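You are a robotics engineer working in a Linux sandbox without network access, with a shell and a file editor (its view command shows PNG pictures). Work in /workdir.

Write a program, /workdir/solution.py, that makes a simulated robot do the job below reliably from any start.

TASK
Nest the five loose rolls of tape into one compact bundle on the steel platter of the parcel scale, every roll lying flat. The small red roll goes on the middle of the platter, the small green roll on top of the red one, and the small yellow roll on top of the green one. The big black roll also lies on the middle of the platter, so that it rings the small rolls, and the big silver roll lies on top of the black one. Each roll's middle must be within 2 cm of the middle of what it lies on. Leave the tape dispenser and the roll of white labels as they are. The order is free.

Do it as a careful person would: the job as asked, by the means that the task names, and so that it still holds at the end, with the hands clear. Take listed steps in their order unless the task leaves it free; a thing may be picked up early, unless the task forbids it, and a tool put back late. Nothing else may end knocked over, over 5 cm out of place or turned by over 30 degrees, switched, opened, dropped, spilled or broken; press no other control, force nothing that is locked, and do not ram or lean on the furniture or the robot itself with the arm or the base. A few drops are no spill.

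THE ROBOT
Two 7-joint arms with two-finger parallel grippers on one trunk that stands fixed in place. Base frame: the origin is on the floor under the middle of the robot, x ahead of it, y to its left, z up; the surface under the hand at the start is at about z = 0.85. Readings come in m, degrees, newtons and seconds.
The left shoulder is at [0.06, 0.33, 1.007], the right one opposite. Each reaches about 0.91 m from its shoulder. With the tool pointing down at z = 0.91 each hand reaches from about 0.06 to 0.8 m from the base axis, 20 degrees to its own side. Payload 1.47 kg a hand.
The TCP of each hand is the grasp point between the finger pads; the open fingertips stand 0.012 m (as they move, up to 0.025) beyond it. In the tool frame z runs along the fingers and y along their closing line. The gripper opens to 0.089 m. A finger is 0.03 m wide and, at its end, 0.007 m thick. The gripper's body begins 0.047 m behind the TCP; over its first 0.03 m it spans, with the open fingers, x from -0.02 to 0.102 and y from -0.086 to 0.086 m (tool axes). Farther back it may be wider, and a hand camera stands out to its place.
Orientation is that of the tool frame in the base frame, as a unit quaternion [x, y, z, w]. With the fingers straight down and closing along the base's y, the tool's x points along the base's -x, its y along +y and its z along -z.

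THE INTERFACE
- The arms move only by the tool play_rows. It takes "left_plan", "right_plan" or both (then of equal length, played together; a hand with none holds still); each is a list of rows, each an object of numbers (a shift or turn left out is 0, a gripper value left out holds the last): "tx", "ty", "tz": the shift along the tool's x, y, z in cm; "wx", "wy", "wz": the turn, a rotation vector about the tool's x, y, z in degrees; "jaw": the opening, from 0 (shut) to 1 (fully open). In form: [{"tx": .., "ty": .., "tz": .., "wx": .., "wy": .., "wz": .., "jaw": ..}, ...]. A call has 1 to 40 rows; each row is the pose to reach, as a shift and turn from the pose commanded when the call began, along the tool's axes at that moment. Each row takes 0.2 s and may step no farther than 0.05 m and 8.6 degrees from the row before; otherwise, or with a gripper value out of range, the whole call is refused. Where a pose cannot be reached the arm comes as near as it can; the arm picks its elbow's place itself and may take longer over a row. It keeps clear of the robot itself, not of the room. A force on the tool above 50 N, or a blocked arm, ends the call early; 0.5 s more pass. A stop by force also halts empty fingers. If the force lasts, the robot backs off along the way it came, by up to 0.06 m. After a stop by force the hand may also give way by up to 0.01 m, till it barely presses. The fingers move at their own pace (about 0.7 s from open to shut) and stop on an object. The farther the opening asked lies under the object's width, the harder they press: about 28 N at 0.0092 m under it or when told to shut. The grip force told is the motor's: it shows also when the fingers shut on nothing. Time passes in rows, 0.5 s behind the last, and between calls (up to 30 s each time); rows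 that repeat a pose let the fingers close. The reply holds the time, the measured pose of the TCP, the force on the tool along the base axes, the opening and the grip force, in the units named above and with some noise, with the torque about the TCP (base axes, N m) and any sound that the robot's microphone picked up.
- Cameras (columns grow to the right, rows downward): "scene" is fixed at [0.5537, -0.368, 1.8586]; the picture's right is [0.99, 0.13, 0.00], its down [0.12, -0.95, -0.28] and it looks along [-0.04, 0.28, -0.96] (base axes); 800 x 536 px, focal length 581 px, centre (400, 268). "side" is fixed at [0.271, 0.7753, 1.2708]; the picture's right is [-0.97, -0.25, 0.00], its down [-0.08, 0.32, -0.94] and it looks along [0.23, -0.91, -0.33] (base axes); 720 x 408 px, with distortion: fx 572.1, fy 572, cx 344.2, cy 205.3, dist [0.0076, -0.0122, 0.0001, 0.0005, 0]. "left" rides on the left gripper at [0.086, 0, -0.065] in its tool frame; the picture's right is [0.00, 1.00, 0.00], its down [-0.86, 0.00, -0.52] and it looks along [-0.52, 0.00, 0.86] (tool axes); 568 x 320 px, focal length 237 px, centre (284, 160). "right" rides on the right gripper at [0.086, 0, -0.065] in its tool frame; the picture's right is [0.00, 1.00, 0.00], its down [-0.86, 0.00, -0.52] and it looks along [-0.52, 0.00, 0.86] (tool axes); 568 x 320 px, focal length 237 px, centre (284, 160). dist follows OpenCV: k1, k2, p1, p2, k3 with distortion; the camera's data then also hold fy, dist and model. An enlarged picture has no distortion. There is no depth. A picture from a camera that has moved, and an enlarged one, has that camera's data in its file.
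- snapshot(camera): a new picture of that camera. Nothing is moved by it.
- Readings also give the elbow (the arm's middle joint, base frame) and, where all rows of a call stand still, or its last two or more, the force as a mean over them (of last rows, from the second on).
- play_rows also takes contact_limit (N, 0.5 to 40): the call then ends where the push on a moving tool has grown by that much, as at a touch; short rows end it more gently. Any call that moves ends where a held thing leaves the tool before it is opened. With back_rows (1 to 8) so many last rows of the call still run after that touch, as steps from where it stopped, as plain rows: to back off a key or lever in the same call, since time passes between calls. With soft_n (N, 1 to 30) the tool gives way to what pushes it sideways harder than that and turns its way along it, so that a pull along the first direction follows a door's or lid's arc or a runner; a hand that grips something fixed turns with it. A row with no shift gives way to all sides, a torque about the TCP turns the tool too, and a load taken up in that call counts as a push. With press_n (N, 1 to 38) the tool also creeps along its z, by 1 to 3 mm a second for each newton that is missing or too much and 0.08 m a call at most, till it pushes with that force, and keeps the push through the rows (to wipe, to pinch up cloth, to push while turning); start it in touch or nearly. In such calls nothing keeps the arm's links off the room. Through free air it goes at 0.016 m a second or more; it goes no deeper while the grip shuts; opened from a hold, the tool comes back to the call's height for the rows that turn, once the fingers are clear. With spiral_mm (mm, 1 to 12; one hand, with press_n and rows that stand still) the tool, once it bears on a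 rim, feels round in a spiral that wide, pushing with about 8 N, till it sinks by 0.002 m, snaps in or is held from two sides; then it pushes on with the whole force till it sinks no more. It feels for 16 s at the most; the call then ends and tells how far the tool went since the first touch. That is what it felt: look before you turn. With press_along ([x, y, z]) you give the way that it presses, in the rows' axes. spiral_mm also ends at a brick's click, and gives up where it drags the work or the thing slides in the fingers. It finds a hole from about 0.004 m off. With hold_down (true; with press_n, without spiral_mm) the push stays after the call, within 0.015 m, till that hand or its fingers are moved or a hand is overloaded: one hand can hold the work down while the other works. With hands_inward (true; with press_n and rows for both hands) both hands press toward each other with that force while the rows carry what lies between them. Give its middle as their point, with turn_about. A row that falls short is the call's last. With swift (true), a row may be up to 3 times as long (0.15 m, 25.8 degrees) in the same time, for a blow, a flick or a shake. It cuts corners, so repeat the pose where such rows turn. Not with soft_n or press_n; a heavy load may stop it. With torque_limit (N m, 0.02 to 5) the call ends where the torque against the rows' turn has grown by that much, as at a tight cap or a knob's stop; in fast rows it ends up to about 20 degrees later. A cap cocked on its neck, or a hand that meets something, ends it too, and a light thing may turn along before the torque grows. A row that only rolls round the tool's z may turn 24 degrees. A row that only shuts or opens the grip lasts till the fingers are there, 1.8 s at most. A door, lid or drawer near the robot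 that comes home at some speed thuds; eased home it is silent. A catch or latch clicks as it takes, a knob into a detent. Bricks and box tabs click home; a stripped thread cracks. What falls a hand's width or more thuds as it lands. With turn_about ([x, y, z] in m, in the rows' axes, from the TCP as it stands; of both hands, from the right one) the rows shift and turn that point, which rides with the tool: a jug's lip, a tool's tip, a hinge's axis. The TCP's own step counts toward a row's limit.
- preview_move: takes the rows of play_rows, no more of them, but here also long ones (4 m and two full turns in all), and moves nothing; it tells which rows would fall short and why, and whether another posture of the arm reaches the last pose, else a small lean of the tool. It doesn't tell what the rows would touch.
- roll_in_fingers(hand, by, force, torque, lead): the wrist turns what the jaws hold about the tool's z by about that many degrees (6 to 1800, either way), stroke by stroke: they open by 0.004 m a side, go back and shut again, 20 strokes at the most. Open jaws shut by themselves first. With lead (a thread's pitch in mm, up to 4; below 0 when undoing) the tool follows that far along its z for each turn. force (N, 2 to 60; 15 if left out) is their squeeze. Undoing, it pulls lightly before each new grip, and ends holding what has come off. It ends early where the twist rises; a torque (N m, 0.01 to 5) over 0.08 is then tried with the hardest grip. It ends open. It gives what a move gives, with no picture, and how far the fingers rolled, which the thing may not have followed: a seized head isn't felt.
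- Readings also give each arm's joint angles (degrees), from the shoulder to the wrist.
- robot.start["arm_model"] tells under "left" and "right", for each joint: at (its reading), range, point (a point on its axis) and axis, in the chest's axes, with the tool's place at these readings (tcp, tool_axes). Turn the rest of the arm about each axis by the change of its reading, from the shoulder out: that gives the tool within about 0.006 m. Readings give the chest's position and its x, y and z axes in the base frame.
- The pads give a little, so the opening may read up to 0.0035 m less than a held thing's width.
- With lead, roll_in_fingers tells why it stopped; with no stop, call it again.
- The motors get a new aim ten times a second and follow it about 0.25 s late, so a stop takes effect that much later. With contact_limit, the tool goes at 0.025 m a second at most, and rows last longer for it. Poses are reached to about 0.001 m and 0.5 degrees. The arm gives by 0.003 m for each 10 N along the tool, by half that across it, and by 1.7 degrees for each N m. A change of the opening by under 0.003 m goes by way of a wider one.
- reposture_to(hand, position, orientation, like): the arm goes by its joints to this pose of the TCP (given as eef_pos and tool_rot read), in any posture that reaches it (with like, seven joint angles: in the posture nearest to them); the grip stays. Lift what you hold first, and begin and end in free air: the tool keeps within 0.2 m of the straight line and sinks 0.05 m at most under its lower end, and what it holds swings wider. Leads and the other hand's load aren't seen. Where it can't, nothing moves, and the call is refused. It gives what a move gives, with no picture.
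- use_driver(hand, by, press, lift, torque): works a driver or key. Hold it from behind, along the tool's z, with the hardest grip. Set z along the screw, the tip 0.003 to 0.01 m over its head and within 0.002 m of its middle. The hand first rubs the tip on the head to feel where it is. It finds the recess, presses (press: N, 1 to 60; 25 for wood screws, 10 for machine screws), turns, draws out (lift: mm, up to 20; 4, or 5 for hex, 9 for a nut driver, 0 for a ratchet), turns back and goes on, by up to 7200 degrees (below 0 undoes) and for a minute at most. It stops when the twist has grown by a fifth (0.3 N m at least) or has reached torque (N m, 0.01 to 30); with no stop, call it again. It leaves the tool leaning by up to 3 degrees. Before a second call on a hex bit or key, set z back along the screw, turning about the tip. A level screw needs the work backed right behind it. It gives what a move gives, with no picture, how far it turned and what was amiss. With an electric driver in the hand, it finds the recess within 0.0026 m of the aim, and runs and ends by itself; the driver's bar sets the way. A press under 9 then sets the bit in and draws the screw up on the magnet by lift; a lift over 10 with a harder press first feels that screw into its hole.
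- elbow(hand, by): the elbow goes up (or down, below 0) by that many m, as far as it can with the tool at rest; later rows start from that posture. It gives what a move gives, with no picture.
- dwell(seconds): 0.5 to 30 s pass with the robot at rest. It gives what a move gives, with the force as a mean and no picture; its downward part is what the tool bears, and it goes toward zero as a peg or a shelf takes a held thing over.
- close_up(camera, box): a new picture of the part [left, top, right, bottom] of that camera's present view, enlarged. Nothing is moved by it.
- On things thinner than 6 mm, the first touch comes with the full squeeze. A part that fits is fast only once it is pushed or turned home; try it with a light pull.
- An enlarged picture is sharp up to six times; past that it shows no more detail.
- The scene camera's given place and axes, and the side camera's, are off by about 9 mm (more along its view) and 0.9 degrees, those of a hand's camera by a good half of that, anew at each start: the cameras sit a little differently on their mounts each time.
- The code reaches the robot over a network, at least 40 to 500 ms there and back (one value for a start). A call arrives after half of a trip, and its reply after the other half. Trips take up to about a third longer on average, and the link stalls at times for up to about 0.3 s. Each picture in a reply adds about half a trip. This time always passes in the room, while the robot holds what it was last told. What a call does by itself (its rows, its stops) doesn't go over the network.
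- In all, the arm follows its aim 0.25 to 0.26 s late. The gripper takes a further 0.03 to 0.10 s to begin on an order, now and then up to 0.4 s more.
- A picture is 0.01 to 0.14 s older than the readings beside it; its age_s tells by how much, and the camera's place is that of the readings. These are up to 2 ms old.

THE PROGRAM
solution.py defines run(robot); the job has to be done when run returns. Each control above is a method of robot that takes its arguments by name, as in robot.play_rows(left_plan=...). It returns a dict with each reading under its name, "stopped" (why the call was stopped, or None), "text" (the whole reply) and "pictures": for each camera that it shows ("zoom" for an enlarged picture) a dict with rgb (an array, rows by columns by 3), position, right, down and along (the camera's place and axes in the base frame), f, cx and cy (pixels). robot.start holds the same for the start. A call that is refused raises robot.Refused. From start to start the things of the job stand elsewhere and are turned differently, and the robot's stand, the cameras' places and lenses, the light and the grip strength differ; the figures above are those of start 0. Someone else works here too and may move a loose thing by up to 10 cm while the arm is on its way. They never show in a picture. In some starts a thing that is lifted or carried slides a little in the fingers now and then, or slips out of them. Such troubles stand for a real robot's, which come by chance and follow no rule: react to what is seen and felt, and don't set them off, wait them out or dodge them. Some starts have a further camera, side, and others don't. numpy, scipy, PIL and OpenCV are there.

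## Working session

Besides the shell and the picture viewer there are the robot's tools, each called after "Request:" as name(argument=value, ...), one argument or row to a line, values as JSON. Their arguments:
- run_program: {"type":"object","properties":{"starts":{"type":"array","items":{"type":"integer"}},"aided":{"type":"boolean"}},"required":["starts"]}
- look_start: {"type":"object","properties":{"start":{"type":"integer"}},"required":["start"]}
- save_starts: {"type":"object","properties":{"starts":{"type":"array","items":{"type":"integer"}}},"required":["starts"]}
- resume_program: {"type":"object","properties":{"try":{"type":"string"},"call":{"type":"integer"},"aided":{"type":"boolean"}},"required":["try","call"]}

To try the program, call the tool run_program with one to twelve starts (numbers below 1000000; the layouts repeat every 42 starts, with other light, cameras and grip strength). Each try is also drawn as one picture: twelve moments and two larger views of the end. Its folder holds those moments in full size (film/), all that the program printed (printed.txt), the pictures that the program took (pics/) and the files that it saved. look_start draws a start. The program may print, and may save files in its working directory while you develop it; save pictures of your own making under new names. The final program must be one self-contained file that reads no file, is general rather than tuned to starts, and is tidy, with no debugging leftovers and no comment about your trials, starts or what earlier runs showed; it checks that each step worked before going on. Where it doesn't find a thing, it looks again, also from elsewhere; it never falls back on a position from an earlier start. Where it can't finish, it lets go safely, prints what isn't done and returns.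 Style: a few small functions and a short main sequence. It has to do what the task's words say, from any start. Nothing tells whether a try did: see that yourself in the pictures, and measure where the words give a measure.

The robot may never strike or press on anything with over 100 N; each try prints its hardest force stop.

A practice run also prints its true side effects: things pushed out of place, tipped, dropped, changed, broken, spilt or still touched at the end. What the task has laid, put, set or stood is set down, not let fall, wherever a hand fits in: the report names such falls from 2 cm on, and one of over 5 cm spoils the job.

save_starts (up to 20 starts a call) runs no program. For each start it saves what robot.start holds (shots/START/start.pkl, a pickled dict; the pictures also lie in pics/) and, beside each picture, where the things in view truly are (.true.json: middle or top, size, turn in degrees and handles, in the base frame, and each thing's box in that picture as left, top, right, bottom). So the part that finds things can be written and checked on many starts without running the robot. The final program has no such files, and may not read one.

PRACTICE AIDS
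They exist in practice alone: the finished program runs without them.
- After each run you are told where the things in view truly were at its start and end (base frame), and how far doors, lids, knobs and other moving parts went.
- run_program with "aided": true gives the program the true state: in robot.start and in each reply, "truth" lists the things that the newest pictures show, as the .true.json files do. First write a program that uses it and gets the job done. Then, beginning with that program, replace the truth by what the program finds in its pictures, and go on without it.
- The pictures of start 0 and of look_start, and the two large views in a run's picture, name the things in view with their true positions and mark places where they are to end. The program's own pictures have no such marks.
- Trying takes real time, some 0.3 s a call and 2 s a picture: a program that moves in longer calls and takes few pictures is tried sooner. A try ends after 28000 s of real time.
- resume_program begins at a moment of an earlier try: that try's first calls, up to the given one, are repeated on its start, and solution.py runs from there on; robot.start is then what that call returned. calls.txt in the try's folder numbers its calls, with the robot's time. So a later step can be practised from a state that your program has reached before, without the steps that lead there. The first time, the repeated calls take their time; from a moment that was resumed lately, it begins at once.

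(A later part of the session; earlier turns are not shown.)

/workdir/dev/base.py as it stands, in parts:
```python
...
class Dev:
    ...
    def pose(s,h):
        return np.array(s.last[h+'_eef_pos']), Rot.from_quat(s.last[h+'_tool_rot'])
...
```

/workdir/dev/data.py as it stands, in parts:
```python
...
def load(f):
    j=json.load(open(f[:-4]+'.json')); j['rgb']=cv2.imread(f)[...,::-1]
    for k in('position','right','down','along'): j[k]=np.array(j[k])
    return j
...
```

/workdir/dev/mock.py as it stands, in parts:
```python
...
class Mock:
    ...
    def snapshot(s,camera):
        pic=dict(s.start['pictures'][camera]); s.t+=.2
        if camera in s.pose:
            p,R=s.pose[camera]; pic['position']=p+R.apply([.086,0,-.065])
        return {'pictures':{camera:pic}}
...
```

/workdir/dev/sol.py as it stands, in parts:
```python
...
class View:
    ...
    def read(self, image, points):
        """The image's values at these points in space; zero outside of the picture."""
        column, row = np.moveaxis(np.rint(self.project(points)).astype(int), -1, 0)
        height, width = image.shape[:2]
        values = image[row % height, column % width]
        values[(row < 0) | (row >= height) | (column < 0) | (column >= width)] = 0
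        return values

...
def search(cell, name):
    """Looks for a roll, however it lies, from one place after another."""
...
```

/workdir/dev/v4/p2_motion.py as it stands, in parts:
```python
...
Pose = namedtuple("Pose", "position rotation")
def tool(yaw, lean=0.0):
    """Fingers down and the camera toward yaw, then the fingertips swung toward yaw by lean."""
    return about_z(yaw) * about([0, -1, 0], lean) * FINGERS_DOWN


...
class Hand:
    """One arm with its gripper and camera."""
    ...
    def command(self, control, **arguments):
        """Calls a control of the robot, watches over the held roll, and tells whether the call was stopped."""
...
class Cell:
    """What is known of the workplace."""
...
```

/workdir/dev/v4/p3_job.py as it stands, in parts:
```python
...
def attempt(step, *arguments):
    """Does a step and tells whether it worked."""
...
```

View /workdir/runs/014_start138/film.png

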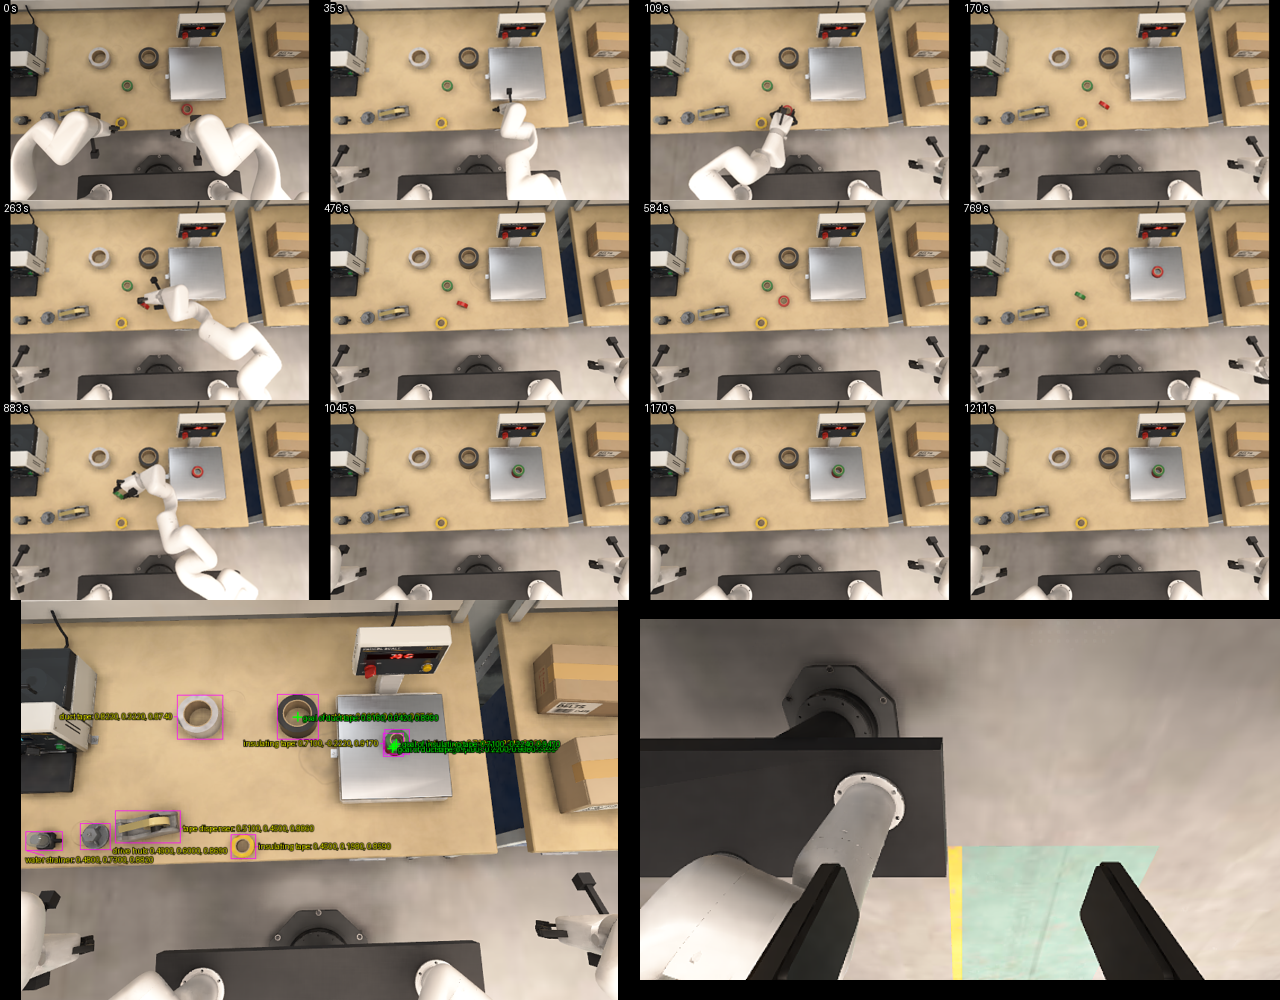

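```bash
cd /workdir && awk '$1>1025 && $1<1052' runs/014_start138/log.txt | cut -c1-220 | head -50; echo ......; awk '$1>90 && $1<128' runs/014_start138/log.txt | cut -c1-230 | head -70
```

```text
1025.2     #536 play_rows right 1 cl P([0.7103, -0.2235, 0.9597] lean 12 yaw -0) w 0.0601 F [-0.2, -1.1, 1.0] J [-129, -44, 120, 81, 40, 66, -12] ez 1.2  
1026.6     #537 play_rows right 1 cl P([0.7107, -0.2237, 0.9553] lean 12 yaw -0) w 0.0601 F [-0.4, 1.0, 1.1] J [-130, -44, 120, 81, 41, 65, -12] ez 1.2 STOP  the force on the tool changed by as much as  
1026.6   < lower  = True cpu 0.2
1026.6   > let_go  right
1027.6     #538 play_rows right 1  P([0.7107, -0.2236, 0.9541] lean 12 yaw -0) w 0.0739 F [0.2, -0.4, -0.5] J [-130, -44, 120, 81, 41, 65, -12] ez 1.2  
1028.4     #539 play_rows right 1  P([0.7108, -0.2244, 0.9849] lean 12 yaw -0) w 0.0739 F [0.3, 0.1, 0.1] J [-130, -43, 118, 78, 40, 69, -11] ez 1.2  
1029.2     #540 play_rows right 1  P([0.7106, -0.2243, 1.0242] lean 12 yaw -0) w 0.0739 F [-0.3, 0.5, -0.3] J [-132, -42, 117, 72, 39, 75, -10] ez 1.21  
1029.2     #541 snap right pic 129
1029.2     < find_near  = green([0.7091, -0.2217, 0.9463] tilt 2.5 err [-1.0, 1.8, 0.8] ttilt 180) cpu 0.1
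1029.2   < let_go  = None cpu 0.2
1029.2 < add_to_bundle  = None cpu 0.8
1029.2 < next_grasp  = (left, black([0.827, 0.0437, 0.898] tilt 0.0 err [11.0, 1.7, 0.0] ttilt 0), P([0.8201, 0.0888, 0.9071] lean 32 yaw -0), set_aside) cpu 0.2
1029.2 > approach  (left, black([0.827, 0.0437, 0.898] tilt 0.0 err [11.0, 1.7, 0.0] ttilt 0), P([0.8201, 0.0888, 0.9071] lean 32 yaw -0), set_aside)
1034.3   #542 play_rows right 20  P([0.2399, -0.5003, 1.1] lean 0 yaw 0) w 0.0739 F [0.0, -0.2, -0.1] J [-68, -46, 14, 131, 10, 94, -57] ez 1.25  
1039.0   #543 play_rows left 20  P([0.6659, 0.1971, 1.0168] lean 24 yaw 0) w 0.0497 F [0.7, 1.1, -0.1] J [4, 60, 64, 28, 115, -85, -151] ez 1.13  
1039.0   REFUSED play_rows row 1 steps farther than a row can; nothing moved
1039.0 ! approach Trouble refused: row 1 steps farther than a row can; nothing moved
1039.0 > withdraw 
1043.7   #544 play_rows left 19  P([0.2405, 0.4994, 1.0982] lean 0 yaw 0) w 0.0497 F [-0.6, 0.1, 0.3] J [-132, 42, 131, 114, 150, -95, -175] ez 1.25  
1043.7   REFUSED reposture_to it found no way there; nothing moved
1045.1   #545 reposture_to right 0  P([0.2406, -0.5, 1.0997] lean 0 yaw 0) w 0.0739 F [0.2, 0.4, -0.2] J [-41, -44, -1, 132, -1, 93, -42] ez 1.25  
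1045.1 < withdraw  = None cpu 0.1
1045.1 > take_stock 
1045.1   #546 snap scene pic 130
1045.1   < spot_on_bench black = black([0.827, 0.0437, 0.898] tilt 0.0 err [11.0, 1.7, -0.0] ttilt 0) cpu 0.4
1045.1   < spot_on_bench yellow = yellow([0.4553, 0.2027, 0.869] tilt 0.0 err [5.3, 4.7, 0.5] ttilt 0) cpu 0.3
1045.1   < spot_on_bench silver = silver([0.8357, 0.3288, 0.898] tilt 0.0 err [12.7, 6.8, -0.0] ttilt 0) cpu 0.5
1050.9   #547 play_rows right 17  P([0.6387, -0.2597, 1.106] lean 14 yaw -70) w 0.0887 F [-0.2, -0.6, -0.4] J [-39, 16, 55, 86, -17, 72, 87] ez 1.28  
1050.9   #548 snap right pic 131
1050.9   < find_near  = green([0.7104, -0.2225, 0.9449] tilt 0.5 err [0.4, 1.5, -0.6] ttilt 180) cpu 0.1
1050.9   < find_by_platter green = green([0.7101, -0.2231, 0.946] tilt 0.0 err [0.1, 0.9, 0.5] ttilt 180) cpu 0.1
1050.9   < find_by_platter red = red([0.7089, -0.2214, 0.927] tilt 0.0 err [-1.1, 0.6, 0.5] ttilt 0) cpu 0.0
1050.9   < map_bench  = None cpu 0.1
1050.9 < take_stock  = None cpu 1.6
1050.9 < next_grasp  = (left, black([0.827, 0.0437, 0.898] tilt 0.0 err [11.0, 1.7, -0.0] ttilt 0), P([0.8201, 0.0888, 0.9071] lean 32 yaw -0), set_aside) cpu 0.1
1050.9 > approach  (left, black([0.827, 0.0437, 0.898] tilt 0.0 err [11.0, 1.7, -0.0] ttilt 0), P([0.8201, 0.0888, 0.9071] lean 32 yaw -0), set_aside)
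......
  90.3     #55 play_rows right 1  P([0.5169, 0.0599, 0.9062] lean 0 yaw 30) w 0.0759 F [-0.5, -1.0, -0.6] J [9, 35, 42, 88, -24, 66, 25] ez 1.23  
  91.3     #56 play_rows right 1  P([0.5165, 0.0614, 0.9479] lean 0 yaw 30) w 0.0759 F [-0.2, -1.0, -0.1] J [9, 33, 42, 84, -22, 72, 24] ez 1.23  
  91.3     #57 snap right pic 16
  91.3     < find_near  = red([0.5103, 0.0591, 0.8696] tilt 0.5 err [-1.7, 2.1, 1.1] ttilt 180) cpu 0.1
  91.3   < let_go  = None cpu 0.1
  91.3 < set_aside  = None cpu 1.0
  91.3 < next_grasp  = (left, red([0.51, 0.0589, 0.869] tilt 0.0 err [-2.0, 1.9, 0.5] ttilt 180), P([0.5033, 0.0614, 0.8797] lean 57 yaw -20), turn_over) cpu 0.1
  91.3 > approach  (left, red([0.51, 0.0589, 0.869] tilt 0.0 err [-2.0, 1.9, 0.5] ttilt 180), P([0.5033, 0.0614, 0.8797] lean 57 yaw -20), turn_over)
  96.5   #58 play_rows right 20  P([0.2759, -0.4249, 1.0838] lean 0 yaw 4) w 0.0759 F [0.3, 0.7, -0.2] J [-24, -47, 0, 136, 0, 92, -28] ez 1.24  
  97.6   #59 play_rows right 3  P([0.2404, -0.4987, 1.1] lean 0 yaw 0) w 0.0759 F [-0.5, 0.5, -0.3] J [-27, -45, -9, 132, -6, 93, -34] ez 1.25  
 102.5   #60 play_rows left 19  P([0.5038, 0.0608, 0.9545] lean 57 yaw -20) w 0.084 F [0.7, -0.5, 0.1] J [26, 3, 20, 149, 43, -34, -23] ez 1.3  
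 102.5   #61 snap left pic 17
 102.5   < find_near  = red([0.5155, 0.056, 0.8561] tilt 0.0 err [3.5, -1.0, -12.4] ttilt 180) cpu 0.1
 102.5   < is_scuffed  = False cpu 0.0
 102.5 < approach  = (left, red([0.5143, 0.0565, 0.869] tilt 0.0 err [2.3, -0.5, 0.5] ttilt 180), P([0.5077, 0.0589, 0.8797] lean 57 yaw -20), turn_over) cpu 0.3
 102.5 > pick_up  (left, red([0.5143, 0.0565, 0.869] tilt 0.0 err [2.3, -0.5, 0.5] ttilt 180), P([0.5077, 0.0589, 0.8797] lean 57 yaw -20), turn_over)
 105.3   #62 play_rows left 5 cl P([0.5072, 0.0589, 0.9049] lean 57 yaw -20) w 0.084 F [-0.5, -0.2, -0.1] J [25, 14, 20, 150, 34, -44, -16] ez 1.28  
 106.7   #63 play_rows left 3 cl P([0.5081, 0.0602, 0.8834] lean 57 yaw -21) w 0.084 F [-0.2, -0.1, 0.0] J [24, 18, 20, 149, 31, -48, -15] ez 1.27  
 107.5   #64 play_rows left 1 cl P([0.5079, 0.0591, 0.8803] lean 57 yaw -20) w 0.084 F [-0.3, -0.8, 0.2] J [25, 19, 20, 149, 32, -48, -15] ez 1.27  
 109.2   #65 play_rows left 1  P([0.5081, 0.0593, 0.88] lean 57 yaw -20) w 0.0612 F [-0.1, -0.5, 1.1] J [25, 19, 20, 149, 32, -48, -15] ez 1.27  
 110.0   #66 play_rows left 1  P([0.5074, 0.0588, 0.9052] lean 57 yaw -20) w 0.0612 F [0.4, 0.9, -0.3] J [25, 14, 20, 150, 35, -44, -17] ez 1.28  
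 110.0   #67 snap left pic 18
 110.0   < find_near  = red([0.5156, 0.0556, 0.8816] tilt 0.1 err [3.5, -1.4, -12.9] ttilt 180) cpu 0.1
 110.0 < pick_up  = True cpu 0.1
 110.0 > turn_over  left
 111.0   #68 play_rows left 1  P([0.5069, 0.0592, 0.9315] lean 57 yaw -20) w 0.0612 F [0.1, 0.2, -0.9] J [26, 8, 20, 149, 39, -38, -20] ez 1.29  
 115.7   #69 play_rows left 13  P([0.5429, 0.0476, 0.9074] lean 33 yaw -20) w 0.0612 F [0.4, 0.5, -0.2] J [41, 64, -42, 34, 36, 122, -2] ez 1.1  
 116.8   #70 play_rows left 2 cl P([0.5436, 0.0459, 0.8943] lean 33 yaw -20) w 0.0612 F [0.7, 0.7, -0.4] J [42, 64, -42, 36, 36, 120, -2] ez 1.1  
 117.6   #71 play_rows left 1 cl P([0.544, 0.0464, 0.8886] lean 33 yaw -20) w 0.0612 F [0.2, -0.2, -1.8] J [42, 64, -42, 38, 36, 119, -3] ez 1.1  
 118.7   #72 play_rows left 1 cl P([0.5431, 0.0468, 0.8851] lean 33 yaw -20) w 0.0612 F [-0.1, -0.1, 0.0] J [43, 64, -42, 40, 36, 118, -3] ez 1.1 STOP  the force on the tool changed by as much as  
 119.9   #73 play_rows left 1  P([0.5431, 0.0467, 0.8851] lean 33 yaw -20) w 0.0841 F [-0.3, -0.5, 0.1] J [43, 64, -42, 40, 36, 118, -3] ez 1.1  
 123.2   #74 play_rows left 13  P([0.4941, 0.0631, 0.8854] lean 57 yaw -20) w 0.0841 F [0.5, 0.3, 0.6] J [74, 17, -32, 154, 20, -43, 6] ez 1.27  
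 124.6   #75 play_rows left 1  P([0.494, 0.0638, 0.8846] lean 57 yaw -20) w 0.0134 F [0.4, -0.5, -0.5] J [73, 18, -32, 154, 20, -43, 6] ez 1.28  
 126.0   #76 play_rows left 1  P([0.4941, 0.0638, 0.8847] lean 57 yaw -20) w 0.0836 F [-0.8, 0.1, 0.2] J [73, 18, -32, 154, 20, -43, 6] ez 1.28  
 126.0 ! turn_over Trouble the red roll did not stay on its edge
 126.0 > withdraw 
```

```bash
cd /workdir && awk '$1>126 && $1<207' runs/014_start138/log.txt | grep -v "play_rows\|snap" | cut -c1-200 | head -50; echo; grep -B3 -A3 "stopped on its way" runs/014_start132/log.txt runs/014_start143/log.txt | cut -c1-260 | head -40
```

```text
 139.4   #78 reposture_to left 0  P([0.2402, 0.4999, 1.1] lean 0 yaw -0) w 0.084 F [0.0, 0.6, -0.7] J [-41, -44, -2, 132, -1, 93, -42] ez 1.25  
 140.5   #79 reposture_to right 0  P([0.2403, -0.4995, 1.0999] lean 0 yaw 0) w 0.0759 F [-0.8, -0.1, 0.8] J [-41, -44, -2, 132, -1, 93, -42] ez 1.25  
 140.5 < withdraw  = None cpu 0.1
 140.5 > take_stock 
 140.5   < spot_on_bench red = None cpu 0.4
 140.5   < spot_on_bench green = green([0.6677, 0.171, 0.869] tilt 0.0 err [8.7, 4.0, 0.5] ttilt 0) cpu 0.3
 140.5   < spot_on_bench black = black([0.827, 0.0437, 0.898] tilt 0.0 err [11.0, 1.7, 0.0] ttilt 0) cpu 0.4
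 140.5   < spot_on_bench yellow = yellow([0.4553, 0.2027, 0.869] tilt 0.0 err [5.3, 4.7, 0.5] ttilt 0) cpu 0.2
 140.5   < spot_on_bench silver = silver([0.8357, 0.3288, 0.898] tilt 0.0 err [12.7, 6.8, 0.0] ttilt 0) cpu 0.4
 146.8   < find_any_way red = red([0.5435, 0.0628, 0.8892] tilt 70.9 err [-3.5, -3.5, 5.1] ttilt 90) cpu 1.4
 146.8   < find_by_platter red = red([0.542, 0.0681, 0.8855] tilt 70.9 err [-5.0, 1.8, 1.4] ttilt 90) cpu 1.4
 146.8   < map_bench  = None cpu 0.2
 146.8 < take_stock  = None cpu 3.4
 146.8 < next_grasp  = (left, red([0.542, 0.0681, 0.8855] tilt 70.9 err [-5.0, 1.8, 1.4] ttilt 90), P([0.545, 0.0592, 0.8959] lean 32 yaw -34), set_aside) cpu 0.1
 146.8 > approach  (left, red([0.542, 0.0681, 0.8855] tilt 70.9 err [-5.0, 1.8, 1.4] ttilt 90), P([0.545, 0.0592, 0.8959] lean 32 yaw -34), set_aside)
 159.6   < find_near  = None cpu 0.6
 161.3   < find_any_way red = red([0.5408, 0.0782, 0.8738] tilt 90.3 err [-8.0, 10.6, -7.2] ttilt 90) cpu 3.1
 161.3 < approach  = None cpu 3.9
 161.3 < next_grasp  = (right, red([0.545, 0.0731, 0.881] tilt 90.3 err [-3.8, 5.5, 0.0] ttilt 90), P([0.5515, 0.0636, 0.8868] lean 47 yaw -24), set_aside) cpu 0.2
 161.3 > approach  (right, red([0.545, 0.0731, 0.881] tilt 90.3 err [-3.8, 5.5, 0.0] ttilt 90), P([0.5515, 0.0636, 0.8868] lean 47 yaw -24), set_aside)
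 176.7   < find_near  = red([0.5491, 0.0684, 0.8827] tilt 90.2 err [0.3, 0.9, 1.8] ttilt 90) cpu 0.1
 176.7 < approach  = (right, red([0.5442, 0.0719, 0.881] tilt 90.2 err [-4.5, 4.4, 0.0] ttilt 90), P([0.5507, 0.0625, 0.8868] lean 47 yaw -24), set_aside) cpu 0.4
 176.7 > pick_up  (right, red([0.5442, 0.0719, 0.881] tilt 90.2 err [-4.5, 4.4, 0.0] ttilt 90), P([0.5507, 0.0625, 0.8868] lean 47 yaw -24), set_aside)
 180.2 < pick_up  = False cpu 0.0
 180.2 < next_grasp  = (right, red([0.5287, 0.0828, 0.8811] tilt 89.8 err [-4.5, 4.4, 0.0] ttilt 90), P([0.5155, 0.0853, 0.8866] lean 62 yaw 124), set_aside) cpu 0.3
 180.2 > approach  (right, red([0.5287, 0.0828, 0.8811] tilt 89.8 err [-4.5, 4.4, 0.0] ttilt 90), P([0.5155, 0.0853, 0.8866] lean 62 yaw 124), set_aside)
 187.0   < find_near  = red([0.5313, 0.0774, 0.8797] tilt 89.8 err [-1.9, -1.1, -1.3] ttilt 90) cpu 0.2
 187.0 < approach  = (right, red([0.5239, 0.0832, 0.8811] tilt 89.8 err [-9.3, 4.8, 0.0] ttilt 90), P([0.5107, 0.0857, 0.8866] lean 62 yaw 124), set_aside) cpu 0.3
 187.0 > pick_up  (right, red([0.5239, 0.0832, 0.8811] tilt 89.8 err [-9.3, 4.8, 0.0] ttilt 90), P([0.5107, 0.0857, 0.8866] lean 62 yaw 124), set_aside)
 190.5 < pick_up  = False cpu 0.0
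 190.5 < next_grasp  = (right, red([0.5239, 0.0832, 0.8811] tilt 89.8 err [-9.3, 4.8, 0.0] ttilt 90), P([0.5107, 0.0857, 0.8866] lean 62 yaw 124), set_aside) cpu 0.3
 190.5 > approach  (right, red([0.5239, 0.0832, 0.8811] tilt 89.8 err [-9.3, 4.8, 0.0] ttilt 90), P([0.5107, 0.0857, 0.8866] lean 62 yaw 124), set_aside)
 192.2   < find_near  = red([0.5314, 0.0775, 0.8796] tilt 89.8 err [-1.8, -1.0, -1.4] ttilt 90) cpu 0.1
 192.2 < approach  = (right, red([0.521, 0.0854, 0.8811] tilt 89.8 err [-12.3, 7.0, 0.0] ttilt 90), P([0.5078, 0.0879, 0.8866] lean 62 yaw 124), set_aside) cpu 0.2
 192.2 > pick_up  (right, red([0.521, 0.0854, 0.8811] tilt 89.8 err [-12.3, 7.0, 0.0] ttilt 90), P([0.5078, 0.0879, 0.8866] lean 62 yaw 124), set_aside)
 195.5 < pick_up  = False cpu 0.0
 195.5 < next_grasp  = (right, red([0.5365, 0.0745, 0.881] tilt 90.2 err [-12.3, 7.0, 0.0] ttilt 90), P([0.543, 0.0651, 0.8868] lean 47 yaw -24), set_aside) cpu 0.4
 195.5 > approach  (right, red([0.5365, 0.0745, 0.881] tilt 90.2 err [-12.3, 7.0, 0.0] ttilt 90), P([0.543, 0.0651, 0.8868] lean 47 yaw -24), set_aside)
 202.7   < find_near  = red([0.5489, 0.0685, 0.883] tilt 89.9 err [0.1, 0.9, 2.0] ttilt 90) cpu 0.1
 202.7 < approach  = (right, red([0.544, 0.0722, 0.881] tilt 89.9 err [-4.8, 4.6, 0.0] ttilt 90), P([0.5505, 0.0627, 0.8868] lean 47 yaw -24), set_aside) cpu 0.3
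 202.7 > pick_up  (right, red([0.544, 0.0722, 0.881] tilt 89.9 err [-4.8, 4.6, 0.0] ttilt 90), P([0.5505, 0.0627, 0.8868] lean 47 yaw -24), set_aside)
 206.1 < pick_up  = False cpu 0.0
 206.1 < next_grasp  = (right, red([0.544, 0.0722, 0.881] tilt 89.9 err [-4.8, 4.6, 0.0] ttilt 90), P([0.5505, 0.0628, 0.8869] lean 46 yaw -24), set_aside) cpu 0.3
 206.1 > approach  (right, red([0.544, 0.0722, 0.881] tilt 89.9 err [-4.8, 4.6, 0.0] ttilt 90), P([0.5505, 0.0628, 0.8869] lean 46 yaw -24), set_aside)
```

```bash
cd /workdir && cat > dev/lefterr.py <<'E'
import glob,re,sys,numpy as np
out={}
for d in sorted(glob.glob('runs/*/log.txt')):
    L=open(d).read().split('\n'); zs=[]
    for i,l in enumerate(L):
        if 'snap left' in l and i+1<len(L):
            m=re.search(r'find_near.*err \[([-0-9.]+), ([-0-9.]+), ([-0-9.]+)\] ttilt 0',L[i+1])
            if m: zs.append([float(x) for x in m.groups()])
    if zs: out[d.split('/')[1].split('start')[1]]=np.median(zs,0)
a=np.array(list(out.values())); print(len(a)); print(np.sort(a[:,2]).round(1)); print(a.std(0), abs(a).max(0))
E
python3 dev/lefterr.py; grep -h "fit_platter" runs/*/log.txt | head -3; cat dev/names.py; grep -B4 "stopped on its way" runs/014_start132/log.txt runs/014_start143/log.txt runs/014_start132/printed.txt| cut -c1-260 | head -40;  cat runs/014_start132/printed.txt
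```

```text
50
[-10.7 -10.6  -9.2  -8.6  -8.6  -8.3  -7.3  -7.2  -6.3  -5.8  -4.6  -4.5
  -3.5  -2.8  -2.3  -2.1  -1.6  -0.9  -0.8  -0.6  -0.2  -0.2   0.2   0.4
   0.4   0.4   0.4   0.5   1.    1.4   1.4   1.5   1.8   2.1   2.2   3.8
   4.3   4.4   4.4   4.6   4.8   5.8   6.1   6.4   6.6   7.2   8.4   8.5
   9.3  11. ]
[3.27968001 3.05965619 5.42784451] [ 8.2   7.1  10.95]
  15.2     < fit_platter  = ([0.6112, -0.2702, -0.0031], [0.0028, -0.0006, 0.0077, 0.0071, 0.0089, -0.0001], 0.7056) cpu 0.9
  16.2   < fit_platter  = ([0.6111, -0.2698, -0.0044], [0.0019, 0.0004, 0.0076, 0.0045, 0.008, -0.0024], 0.7306) cpu 0.7
  17.7   < fit_platter  = ([0.7087, -0.1711, -0.0036], [-0.0013, -0.0015, 0.0034, -0.0054, 0.0031, -0.0113], 0.8222) cpu 0.3

_LOUD = "measure_platter approach pick_up lower let_go set_aside add_to_bundle withdraw take_stock search check_bundle put_down_here turn_over"
_QUIET = "spot_platter fit_platter spot_on_bench map_bench find_near find_any_way next_grasp find_by_platter is_scuffed"
runs/014_start132/printed.txt-the red roll left the fingers (injected)
runs/014_start132/printed.txt-the silver roll left the fingers
runs/014_start132/printed.txt:the left hand was stopped on its way
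the red roll left the fingers (injected)
the silver roll left the fingers
the left hand was stopped on its way
the silver roll left the fingers (injected)
All five rolls are nested on the platter.
sim 457.2 cpu 28.8
```

```bash
cd /workdir && for r in 132 143; do grep -n "STOP" runs/014_start$r/log.txt | grep -v " cl " | cut -c1-250; done; echo; n=$(grep -n "STOP" runs/014_start132/log.txt | grep -v " cl " | grep left | tail -1 | cut -d: -f1); sed -n "$((n-14)),$((n+6))p" runs/014_start132/log.txt | cut -c1-230; python3 - <<'E'
import pickle
for r in (132,143):
    for name,k,rep in pickle.load(open(f'/workdir/runs/014_start{r}/log.pkl','rb')):
        if isinstance(rep,dict) and rep.get('stopped') and 'contact_limit' not in k: print(r,rep['t'],rep['stopped'])
E
```

```text
354: 300.3   #174 play_rows left 17  P([0.4678, 0.1343, 0.9302] lean 1 yaw -40) w 0.0003 F [0.4, -0.1, 1.2] J [10, -1, 16, 125, 0, 56, -14] ez 1.3 STOP  the held thing left the tool; the commanded  
344: 272.7     #160 play_rows left 2  P([0.6151, 0.035, 0.8934] lean 0 yaw -80) w 0.0 F [-0.3, 1.0, -0.7] J [5, 39, 32, 80, -22, 67, -40] ez 1.21 STOP  the held thing left the tool; the commanded  
348: 273.6   #161 play_rows left 20  P([0.615, 0.035, 0.8936] lean 0 yaw -80) w 0.0 F [-0.2, 0.7, -0.7] J [5, 39, 32, 80, -22, 67, -40] ez 1.2 STOP  the held thing left the tool; the commanded  
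586: 458.2   #270 play_rows right 14  P([0.546, -0.0268, 0.9165] lean 56 yaw 72) w 0.0001 F [0.2, -0.7, 0.3] J [-108, -50, 144, 73, -23, 89, -24] ez 1.16 STOP  the held thing left the tool; the commanded  

 285.9 < approach  = (left, silver([0.7612, 0.4341, 0.898] tilt 0.0 err [2.2, -0.9, 0.0] ttilt 0), P([0.7316, 0.3988, 0.9029] lean 0 yaw -40), set_aside) cpu 0.2
 285.9 > pick_up  (left, silver([0.7612, 0.4341, 0.898] tilt 0.0 err [2.2, -0.9, 0.0] ttilt 0), P([0.7316, 0.3988, 0.9029] lean 0 yaw -40), set_aside)
 289.4   #167 play_rows left 6 cl P([0.7309, 0.3997, 0.9281] lean 0 yaw -40) w 0.05 F [-0.5, 0.5, -0.9] J [-8, 46, 4, 56, -3, 78, -44] ez 1.17  
 291.0   #168 play_rows left 3 cl P([0.7314, 0.3986, 0.908] lean 0 yaw -40) w 0.05 F [1.0, 0.7, -0.6] J [-8, 46, 4, 60, -3, 74, -45] ez 1.17  
 292.1   #169 play_rows left 1 cl P([0.7317, 0.3986, 0.9036] lean 0 yaw -40) w 0.05 F [1.0, 1.0, 0.0] J [-8, 46, 4, 60, -3, 74, -44] ez 1.17  
 293.5   #170 play_rows left 1  P([0.7315, 0.3989, 0.9025] lean 0 yaw -40) w 0.0223 F [-0.1, -0.3, 0.4] J [-8, 47, 4, 60, -3, 74, -44] ez 1.17  
 294.6   #171 play_rows left 1  P([0.7317, 0.3981, 0.9272] lean 0 yaw -40) w 0.0223 F [0.9, -0.9, -1.4] J [-8, 47, 4, 55, -3, 78, -44] ez 1.17  
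 294.6   #172 snap left pic 43
 294.6   < find_near  = silver([0.7641, 0.4347, 0.9185] tilt 0.5 err [0.9, 1.7, -4.5] ttilt 0) cpu 0.2
 294.6 < pick_up  = True cpu 0.2
 294.6 > set_aside  left
 299.3   #173 play_rows left 15  P([0.4674, 0.134, 0.9298] lean 1 yaw -40) w 0.0003 F [0.6, 0.9, 0.1] J [10, -1, 16, 125, 0, 56, -14] ez 1.3  
 299.3 ! set_aside Trouble the silver roll left the fingers
 299.3 > withdraw 
 300.3   #174 play_rows left 17  P([0.4678, 0.1343, 0.9302] lean 1 yaw -40) w 0.0003 F [0.4, -0.1, 1.2] J [10, -1, 16, 125, 0, 56, -14] ez 1.3 STOP  the held thing left the tool; the commanded  
 304.6   #175 play_rows left 17  P([0.2397, 0.4998, 1.1011] lean 0 yaw -40) w 0.0003 F [0.5, -0.7, -0.1] J [-6, -50, -21, 131, -16, 96, -61] ez 1.23  
 306.3   #176 reposture_to left 0  P([0.2406, 0.4999, 1.0996] lean 0 yaw 0) w 0.0003 F [0.5, -0.4, -0.8] J [-41, -44, -1, 132, -1, 93, -42] ez 1.25  
 307.9   #177 reposture_to right 0  P([0.2397, -0.4998, 1.1003] lean 0 yaw 0) w 0.0755 F [0.3, -0.4, 0.9] J [-41, -44, -2, 132, -1, 93, -42] ez 1.25  
 307.9 < withdraw  = None cpu 0.2
 307.9 > take_stock 
 307.9   #178 snap scene pic 44
132 300.3 stopped in row 1 (left hand): the held thing left the tool; the commanded pose is now the measured one
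143 272.7 stopped in row 2 (left hand): the held thing left the tool; the commanded pose is now the measured one
143 273.6 stopped in row 1 (left hand): the held thing left the tool; the commanded pose is now the measured one
143 458.2 stopped in row 1 (right hand): the held thing left the tool; the commanded pose is now the measured one
```

```bash
cd /workdir && grep -n "^5[34][0-9]\b\|^ *54[0-9]" runs/014_start138/calls.txt | sed -n 1,30p | cut -c1-140; cat > dev/exp_unwind.py <<'E'

def run(robot):
    class R:
        Refused = robot.Refused
        start = dict(robot.start, pictures={s: robot.snapshot(camera=s)["pictures"][s] for s in ("left", "right")})
        def __getattr__(self, n):
            def call(**k):
                rep = getattr(robot, n)(**k)
                print(n, rep["left_eef_pos"], rep["left_joint angles"], rep["stopped"])
                return rep
            return call
    hand = Hand(R(), "left")
    print(robot.start["left_joint angles"])
    def go(pos, rot, like):
        k = dict(like=like) if like else {}
        try:
            hand.command(hand.robot.reposture_to, hand="left", position=list(map(float, pos)), orientation=rot.as_quat().tolist(), **k)
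            print("OK", pos, like); return True
        except Trouble as t:
            print("NO", pos, like, t); return False
    like = [0, 0, 0, 90, 0, 90, 0]
    go(hand.rest.position, tool(0), like)
    for lean in (20, 40, 60, 80):
        attempt(hand.move, Pose(hand.rest.position + [0.1, 0, 0.1], tool(0, lean)))
        if go(hand.pose.position, hand.pose.rotation, like):
            break
    go(hand.rest.position, tool(0), like)
E
cat dev/p1_vision.py dev/p2_motion.py dev/p3_job.py dev/exp_unwind.py > solution.py
```

```text
530:530 1017.9 s snapshot
531:531 1021.6 s play_rows
532:532 1021.7 s snapshot
533:533 1023.1 s play_rows
534:534 1024.1 s play_rows
535:535 1024.2 s snapshot
536:536 1025.2 s play_rows
537:537 1026.6 s play_rows
538:538 1027.6 s play_rows
539:539 1028.4 s play_rows
540:540 1029.2 s play_rows
541:541 1029.2 s snapshot
542:542 1034.3 s play_rows
543:543 1039.0 s play_rows
544:544 1043.7 s play_rows
545:545 1045.1 s reposture_to
546:546 1045.2 s snapshot
547:547 1050.9 s play_rows
548:548 1051.0 s snapshot
549:549 1055.5 s play_rows
```

Request:
resume_program(
  try="014_start138",
  call=545,
  aided=true,
)

```text
start 138: the program ran to its end; ended at 1031 s after 6 calls; force stops 0; side effects: insulating tape tipped; picture: runs/015_start138/film.png
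truly, at the start (base frame, m): insulating tape middle [0.514, -0.162, 0.859], turned -98.0 degrees; parcel scale platter top [0.71, -0.22, 0.908], turned -90.0 degrees; insulating tape middle [0.659, 0.167, 0.859], turned -21.0 degrees; duct tape middle [0.816, 0.042, 0.874], turned -146.0 degrees; insulating tape middle [0.45, 0.198, 0.859], turned -166.0 degrees; duct tape middle [0.823, 0.322, 0.874], turned -153.0 degrees; tape dispenser middle [0.51, 0.45, 0.886], turned -80.0 degrees; parcel scale pan middle [0.71, -0.22, 0.904], slid to -0.0 (shut -0.002, open 0.012)
truly, at the end (base frame, m): insulating tape middle [0.5, -0.026, 0.859], turned 6.0 degrees; parcel scale platter top [0.71, -0.22, 0.908], turned -90.0 degrees; insulating tape middle [0.566, 0.022, 0.859], turned 111.0 degrees; duct tape middle [0.816, 0.042, 0.874], turned -146.0 degrees; insulating tape middle [0.45, 0.198, 0.859], turned -166.0 degrees; duct tape middle [0.823, 0.322, 0.874], turned -153.0 degrees; tape dispenser middle [0.51, 0.45, 0.886], turned -80.0 degrees; drive hub middle [0.49, 0.6, 0.869], turned 90.0 degrees; water strainer middle [0.48, 0.73, 0.882], turned 90.0 degrees
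truly, parts that move: parcel scale pan slides from -2 (shut) to 12 (open) mm: -0 at the start, -0 to 0.1 on the way, 0 at the end; parcel scale tare button slides from 0 (shut) to 4 (open) mm: -0 at the start, -0 to -0 on the way, -0 at the end; parcel scale power switch turns from 0 (shut) to 90 (open) degrees: 90 at the start, 90 to 90 on the way, 90 at the end; packing bench top drawer slides from 0 (shut) to 382 (open) mm: 0 at the start, 0 to 0 on the way, 0 at the end; packing bench middle drawer slides from 0 (shut) to 382 (open) mm: 0 at the start, 0 to 0 on the way, 0 at the end
[-29.4, -44.1, -3.4, 134.7, -1.3, 88.1, -32.0]
reposture_to [0.2405, 0.4994, 1.1005] [-41.2, -44.3, -1.4, 131.5, -0.6, 92.8, -42.1] None
OK [0.24 0.5  1.1 ] [0, 0, 0, 90, 0, 90, 0]
play_rows [0.34, 0.4985, 1.199] [-36.6, -37.5, -2.0, 116.8, 10.8, 85.1, -38.0] None
reposture_to [0.34, 0.4984, 1.199] [-36.6, -37.5, -1.9, 116.8, 10.7, 85.1, -38.0] None
OK [0.34   0.4985 1.199 ] [0, 0, 0, 90, 0, 90, 0]
reposture_to [0.2402, 0.5, 1.1006] [-41.1, -44.3, -1.4, 131.5, -0.8, 92.7, -42.1] None
OK [0.24 0.5  1.1 ] [0, 0, 0, 90, 0, 90, 0]
```

```bash
cd /workdir && awk '$1>880 && $1<1000' runs/014_start138/log.txt | grep "play_rows left\|reposture_to left" | cut -c1-200 | sed -E 's/ w [0-9.]+ F \[[^]]*\]//' | head -30; echo; grep -l "REFUSED" runs/*/log.txt; grep -c "REFUSED" runs/01[0-4]*/log.txt | grep -v ":0"
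```

```text
 906.7   #487 play_rows left 18  P([0.522, 0.1121, 0.9556] lean 57 yaw -10) J [-58, -12, 98, 151, 40, -28, -9] ez 1.29  
 911.5   #489 play_rows left 18  P([0.2404, 0.5001, 1.0953] lean 0 yaw 0) J [-33, -45, -6, 132, -4, 92, -38] ez 1.25  
 929.3   #495 play_rows left 18  P([0.5219, 0.1107, 0.9546] lean 57 yaw -10) J [-59, -12, 99, 152, 38, -28, -7] ez 1.29  
 934.0   #497 play_rows left 18  P([0.2413, 0.5003, 1.1031] lean 0 yaw 0) J [-33, -44, -6, 131, -4, 93, -37] ez 1.25  
 953.1   #503 play_rows left 18  P([0.5226, 0.11, 0.9511] lean 57 yaw -10) J [-62, -13, 102, 152, 37, -29, -6] ez 1.29  
 957.9   #505 play_rows left 18  P([0.2389, 0.5016, 1.0996] lean 1 yaw 0) J [-34, -44, -6, 131, -4, 93, -38] ez 1.25  
 976.8   #511 play_rows left 18  P([0.5262, 0.1112, 0.9546] lean 57 yaw -10) J [-63, -12, 102, 151, 39, -29, -8] ez 1.29  
 981.6   #513 play_rows left 18  P([0.2389, 0.5014, 1.0994] lean 0 yaw -0) J [-36, -44, -5, 132, -3, 93, -40] ez 1.26  
 999.1   #519 play_rows left 18  P([0.5251, 0.1114, 0.9536] lean 57 yaw -10) J [-65, -10, 105, 151, 40, -30, -10] ez 1.29  

runs/007_start0/log.txt
runs/007_start11/log.txt
runs/007_start16/log.txt
runs/007_start9/log.txt
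runs/008_start49/log.txt
runs/012_start57/log.txt
runs/012_start58/log.txt
runs/013_start58/log.txt
runs/014_start138/log.txt
runs/012_start57/log.txt:1
runs/012_start58/log.txt:37
runs/013_start58/log.txt:1
runs/014_start138/log.txt:19
```

```bash
cd /workdir && awk '$1>999 && $1<1030' runs/014_start138/log.txt | grep "play_rows left\|reposture_to left" | cut -c1-200 | sed -E 's/ w [0-9.]+ F \[[^]]*\]//' | head; grep -B3 REFUSED runs/012_start57/log.txt runs/013_start58/log.txt | cut -c1-220| sed -E 's/ w [0-9.]+ F \[[^]]*\]//'
cat > dev/exp_unwind.py <<'E'

def run(robot):
    class R:
        Refused = robot.Refused
        start = robot.start
        def __getattr__(self, n):
            def call(**k):
                rep = getattr(robot, n)(**k)
                print(n[:4], np.round(rep["left_eef_pos"], 2), np.round(rep["left_joint angles"]), rep["stopped"] or "")
                return rep
            return call
    cell = Cell(R())
    hand = cell.left
    for h in cell.hands:
        attempt(h.unwind)
    def go(pos, rot, like):
        k = dict(like=like) if like else {}
        try:
            hand.command(hand.robot.reposture_to, hand="left", position=list(map(float, pos)), orientation=rot.as_quat().tolist(), **k)
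            return True
        except Trouble as t:
            print("NO", pos, like, str(t)[9:30]); return False
    like = [0, 0, 0, 90, 0, 90, 0]
    def wind(target):
        attempt(hand.move, Pose(np.array([0.5, 0.2, 1.05]), tool(-10, 45)))
        go(hand.pose.position, hand.pose.rotation, target)
        attempt(hand.move, hand.rest)
    for target in ([-65, -10, 105, 151, 150, -60, -160], [30, 10, 0, 140, -150, -40, 150]):
        print("WIND")
        wind(target)
        if not go(hand.rest.position, tool(0), like):
            for lean in (20, 40, 60, 80):
                print("lean", lean)
                attempt(hand.move, Pose(hand.rest.position + [0.1, 0, 0.1], tool(0, lean)))
                if go(hand.pose.position, hand.pose.rotation, like):
                    break
            go(hand.rest.position, tool(0), like)
E
cat dev/p1_vision.py dev/p2_motion.py dev/p3_job.py dev/exp_unwind.py > solution.py
```

```text
 999.1   #519 play_rows left 18  P([0.5251, 0.1114, 0.9536] lean 57 yaw -10) J [-65, -10, 105, 151, 40, -30, -10] ez 1.29  
1003.9   #521 play_rows left 18  P([0.2391, 0.4989, 1.0991] lean 0 yaw 0) J [-132, 41, 132, 115, 150, -95, -175] ez 1.25  
runs/012_start57/log.txt- 225.5   #123 play_rows right 3  P([0.5527, -0.006, 0.9655] lean 12 yaw -0) J [-13, 26, 58, 99, -35, 60, 57] ez 1.26  
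runs/012_start57/log.txt- 225.5 ! add_to_bundle Trouble the green roll left the fingers (injected)
runs/012_start57/log.txt- 225.5 > withdraw 
runs/012_start57/log.txt: 225.5   REFUSED reposture_to it found no way there; nothing moved
--
runs/013_start58/log.txt- 377.8   < put_down_here  = None cpu 0.0
runs/013_start58/log.txt- 382.6   #245 play_rows left 20  P([0.2504, 0.4749, 1.0995] lean 1 yaw -2) J [-128, 40, 132, 115, 151, -95, -172] ez 1.25  
runs/013_start58/log.txt- 383.5   #246 play_rows left 1  P([0.2403, 0.5012, 1.0985] lean 0 yaw 0) J [-131, 42, 131, 114, 149, -95, -175] ez 1.25  
runs/013_start58/log.txt: 383.5   REFUSED reposture_to it found no way there; nothing moved
```

Request:
run_program(
  starts=[138],
  aided=true,
)

```text
start 138: the program ran to its end; ended at 35 s after 13 calls; force stops 0; side effects: none; picture: runs/016_start138/film.png
truly, at the start (base frame, m): insulating tape middle [0.514, -0.162, 0.859], turned -98.0 degrees; parcel scale platter top [0.71, -0.22, 0.908], turned -90.0 degrees; insulating tape middle [0.659, 0.167, 0.859], turned -21.0 degrees; duct tape middle [0.816, 0.042, 0.874], turned -146.0 degrees; insulating tape middle [0.45, 0.198, 0.859], turned -166.0 degrees; duct tape middle [0.823, 0.322, 0.874], turned -153.0 degrees; tape dispenser middle [0.51, 0.45, 0.886], turned -80.0 degrees; parcel scale pan middle [0.71, -0.22, 0.904], slid to -0.0 (shut -0.002, open 0.012)
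truly, at the end (base frame, m): insulating tape middle [0.514, -0.162, 0.859], turned -98.0 degrees; parcel scale platter top [0.71, -0.22, 0.908], turned -90.0 degrees; insulating tape middle [0.659, 0.167, 0.859], turned -21.0 degrees; duct tape middle [0.816, 0.042, 0.874], turned -146.0 degrees; insulating tape middle [0.45, 0.198, 0.859], turned -166.0 degrees; duct tape middle [0.823, 0.322, 0.874], turned -153.0 degrees; tape dispenser middle [0.51, 0.45, 0.886], turned -80.0 degrees; drive hub middle [0.49, 0.6, 0.869], turned 90.0 degrees; water strainer middle [0.48, 0.73, 0.882], turned 90.0 degrees
truly, parts that move: parcel scale pan slides from -2 (shut) to 12 (open) mm: -0 at the start, -0 to -0 on the way, -0 at the end
repo [0.24 0.5  1.1 ] [-41. -44.  -2. 132.  -1.  93. -42.] 
repo [0.24 0.5  1.1 ] [-41. -44.  -2. 132.  -1.  93. -42.] 
WIND
play [0.5  0.2  1.05] [-22. -38.  41. 149.  47.  21. -26.] 
repo [0.5  0.2  1.05] [-102.   19.  141.  126.  126.  -38. -119.] 
play [0.24 0.5  1.1 ] [-131.   42.  130.  114.  150.  -95. -176.] 
NO [0.24 0.5  1.1 ] [0, 0, 0, 90, 0, 90, 0] it found no way there
lean 20
play [0.34 0.5  1.2 ] [-113.   38.  128.   88.  145.  -95. -173.] 
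repo [0.34 0.5  1.2 ] [-36. -37.  -2. 116.  10.  85. -38.] 
repo [0.24 0.5  1.1 ] [-41. -44.  -2. 132.  -1.  93. -42.] 
WIND
play [0.5  0.2  1.05] [-22. -37.  41. 149.  45.  20. -25.] 
repo [0.5  0.2  1.05] [ 71. -45. -47. 145. -72.  40.  58.] 
play [0.24 0.5  1.1 ] [ 45. -75. -33. 127. -37. 118.  15.] 
repo [0.24 0.5  1.1 ] [-41. -44.  -1. 132.  -1.  93. -42.]
```

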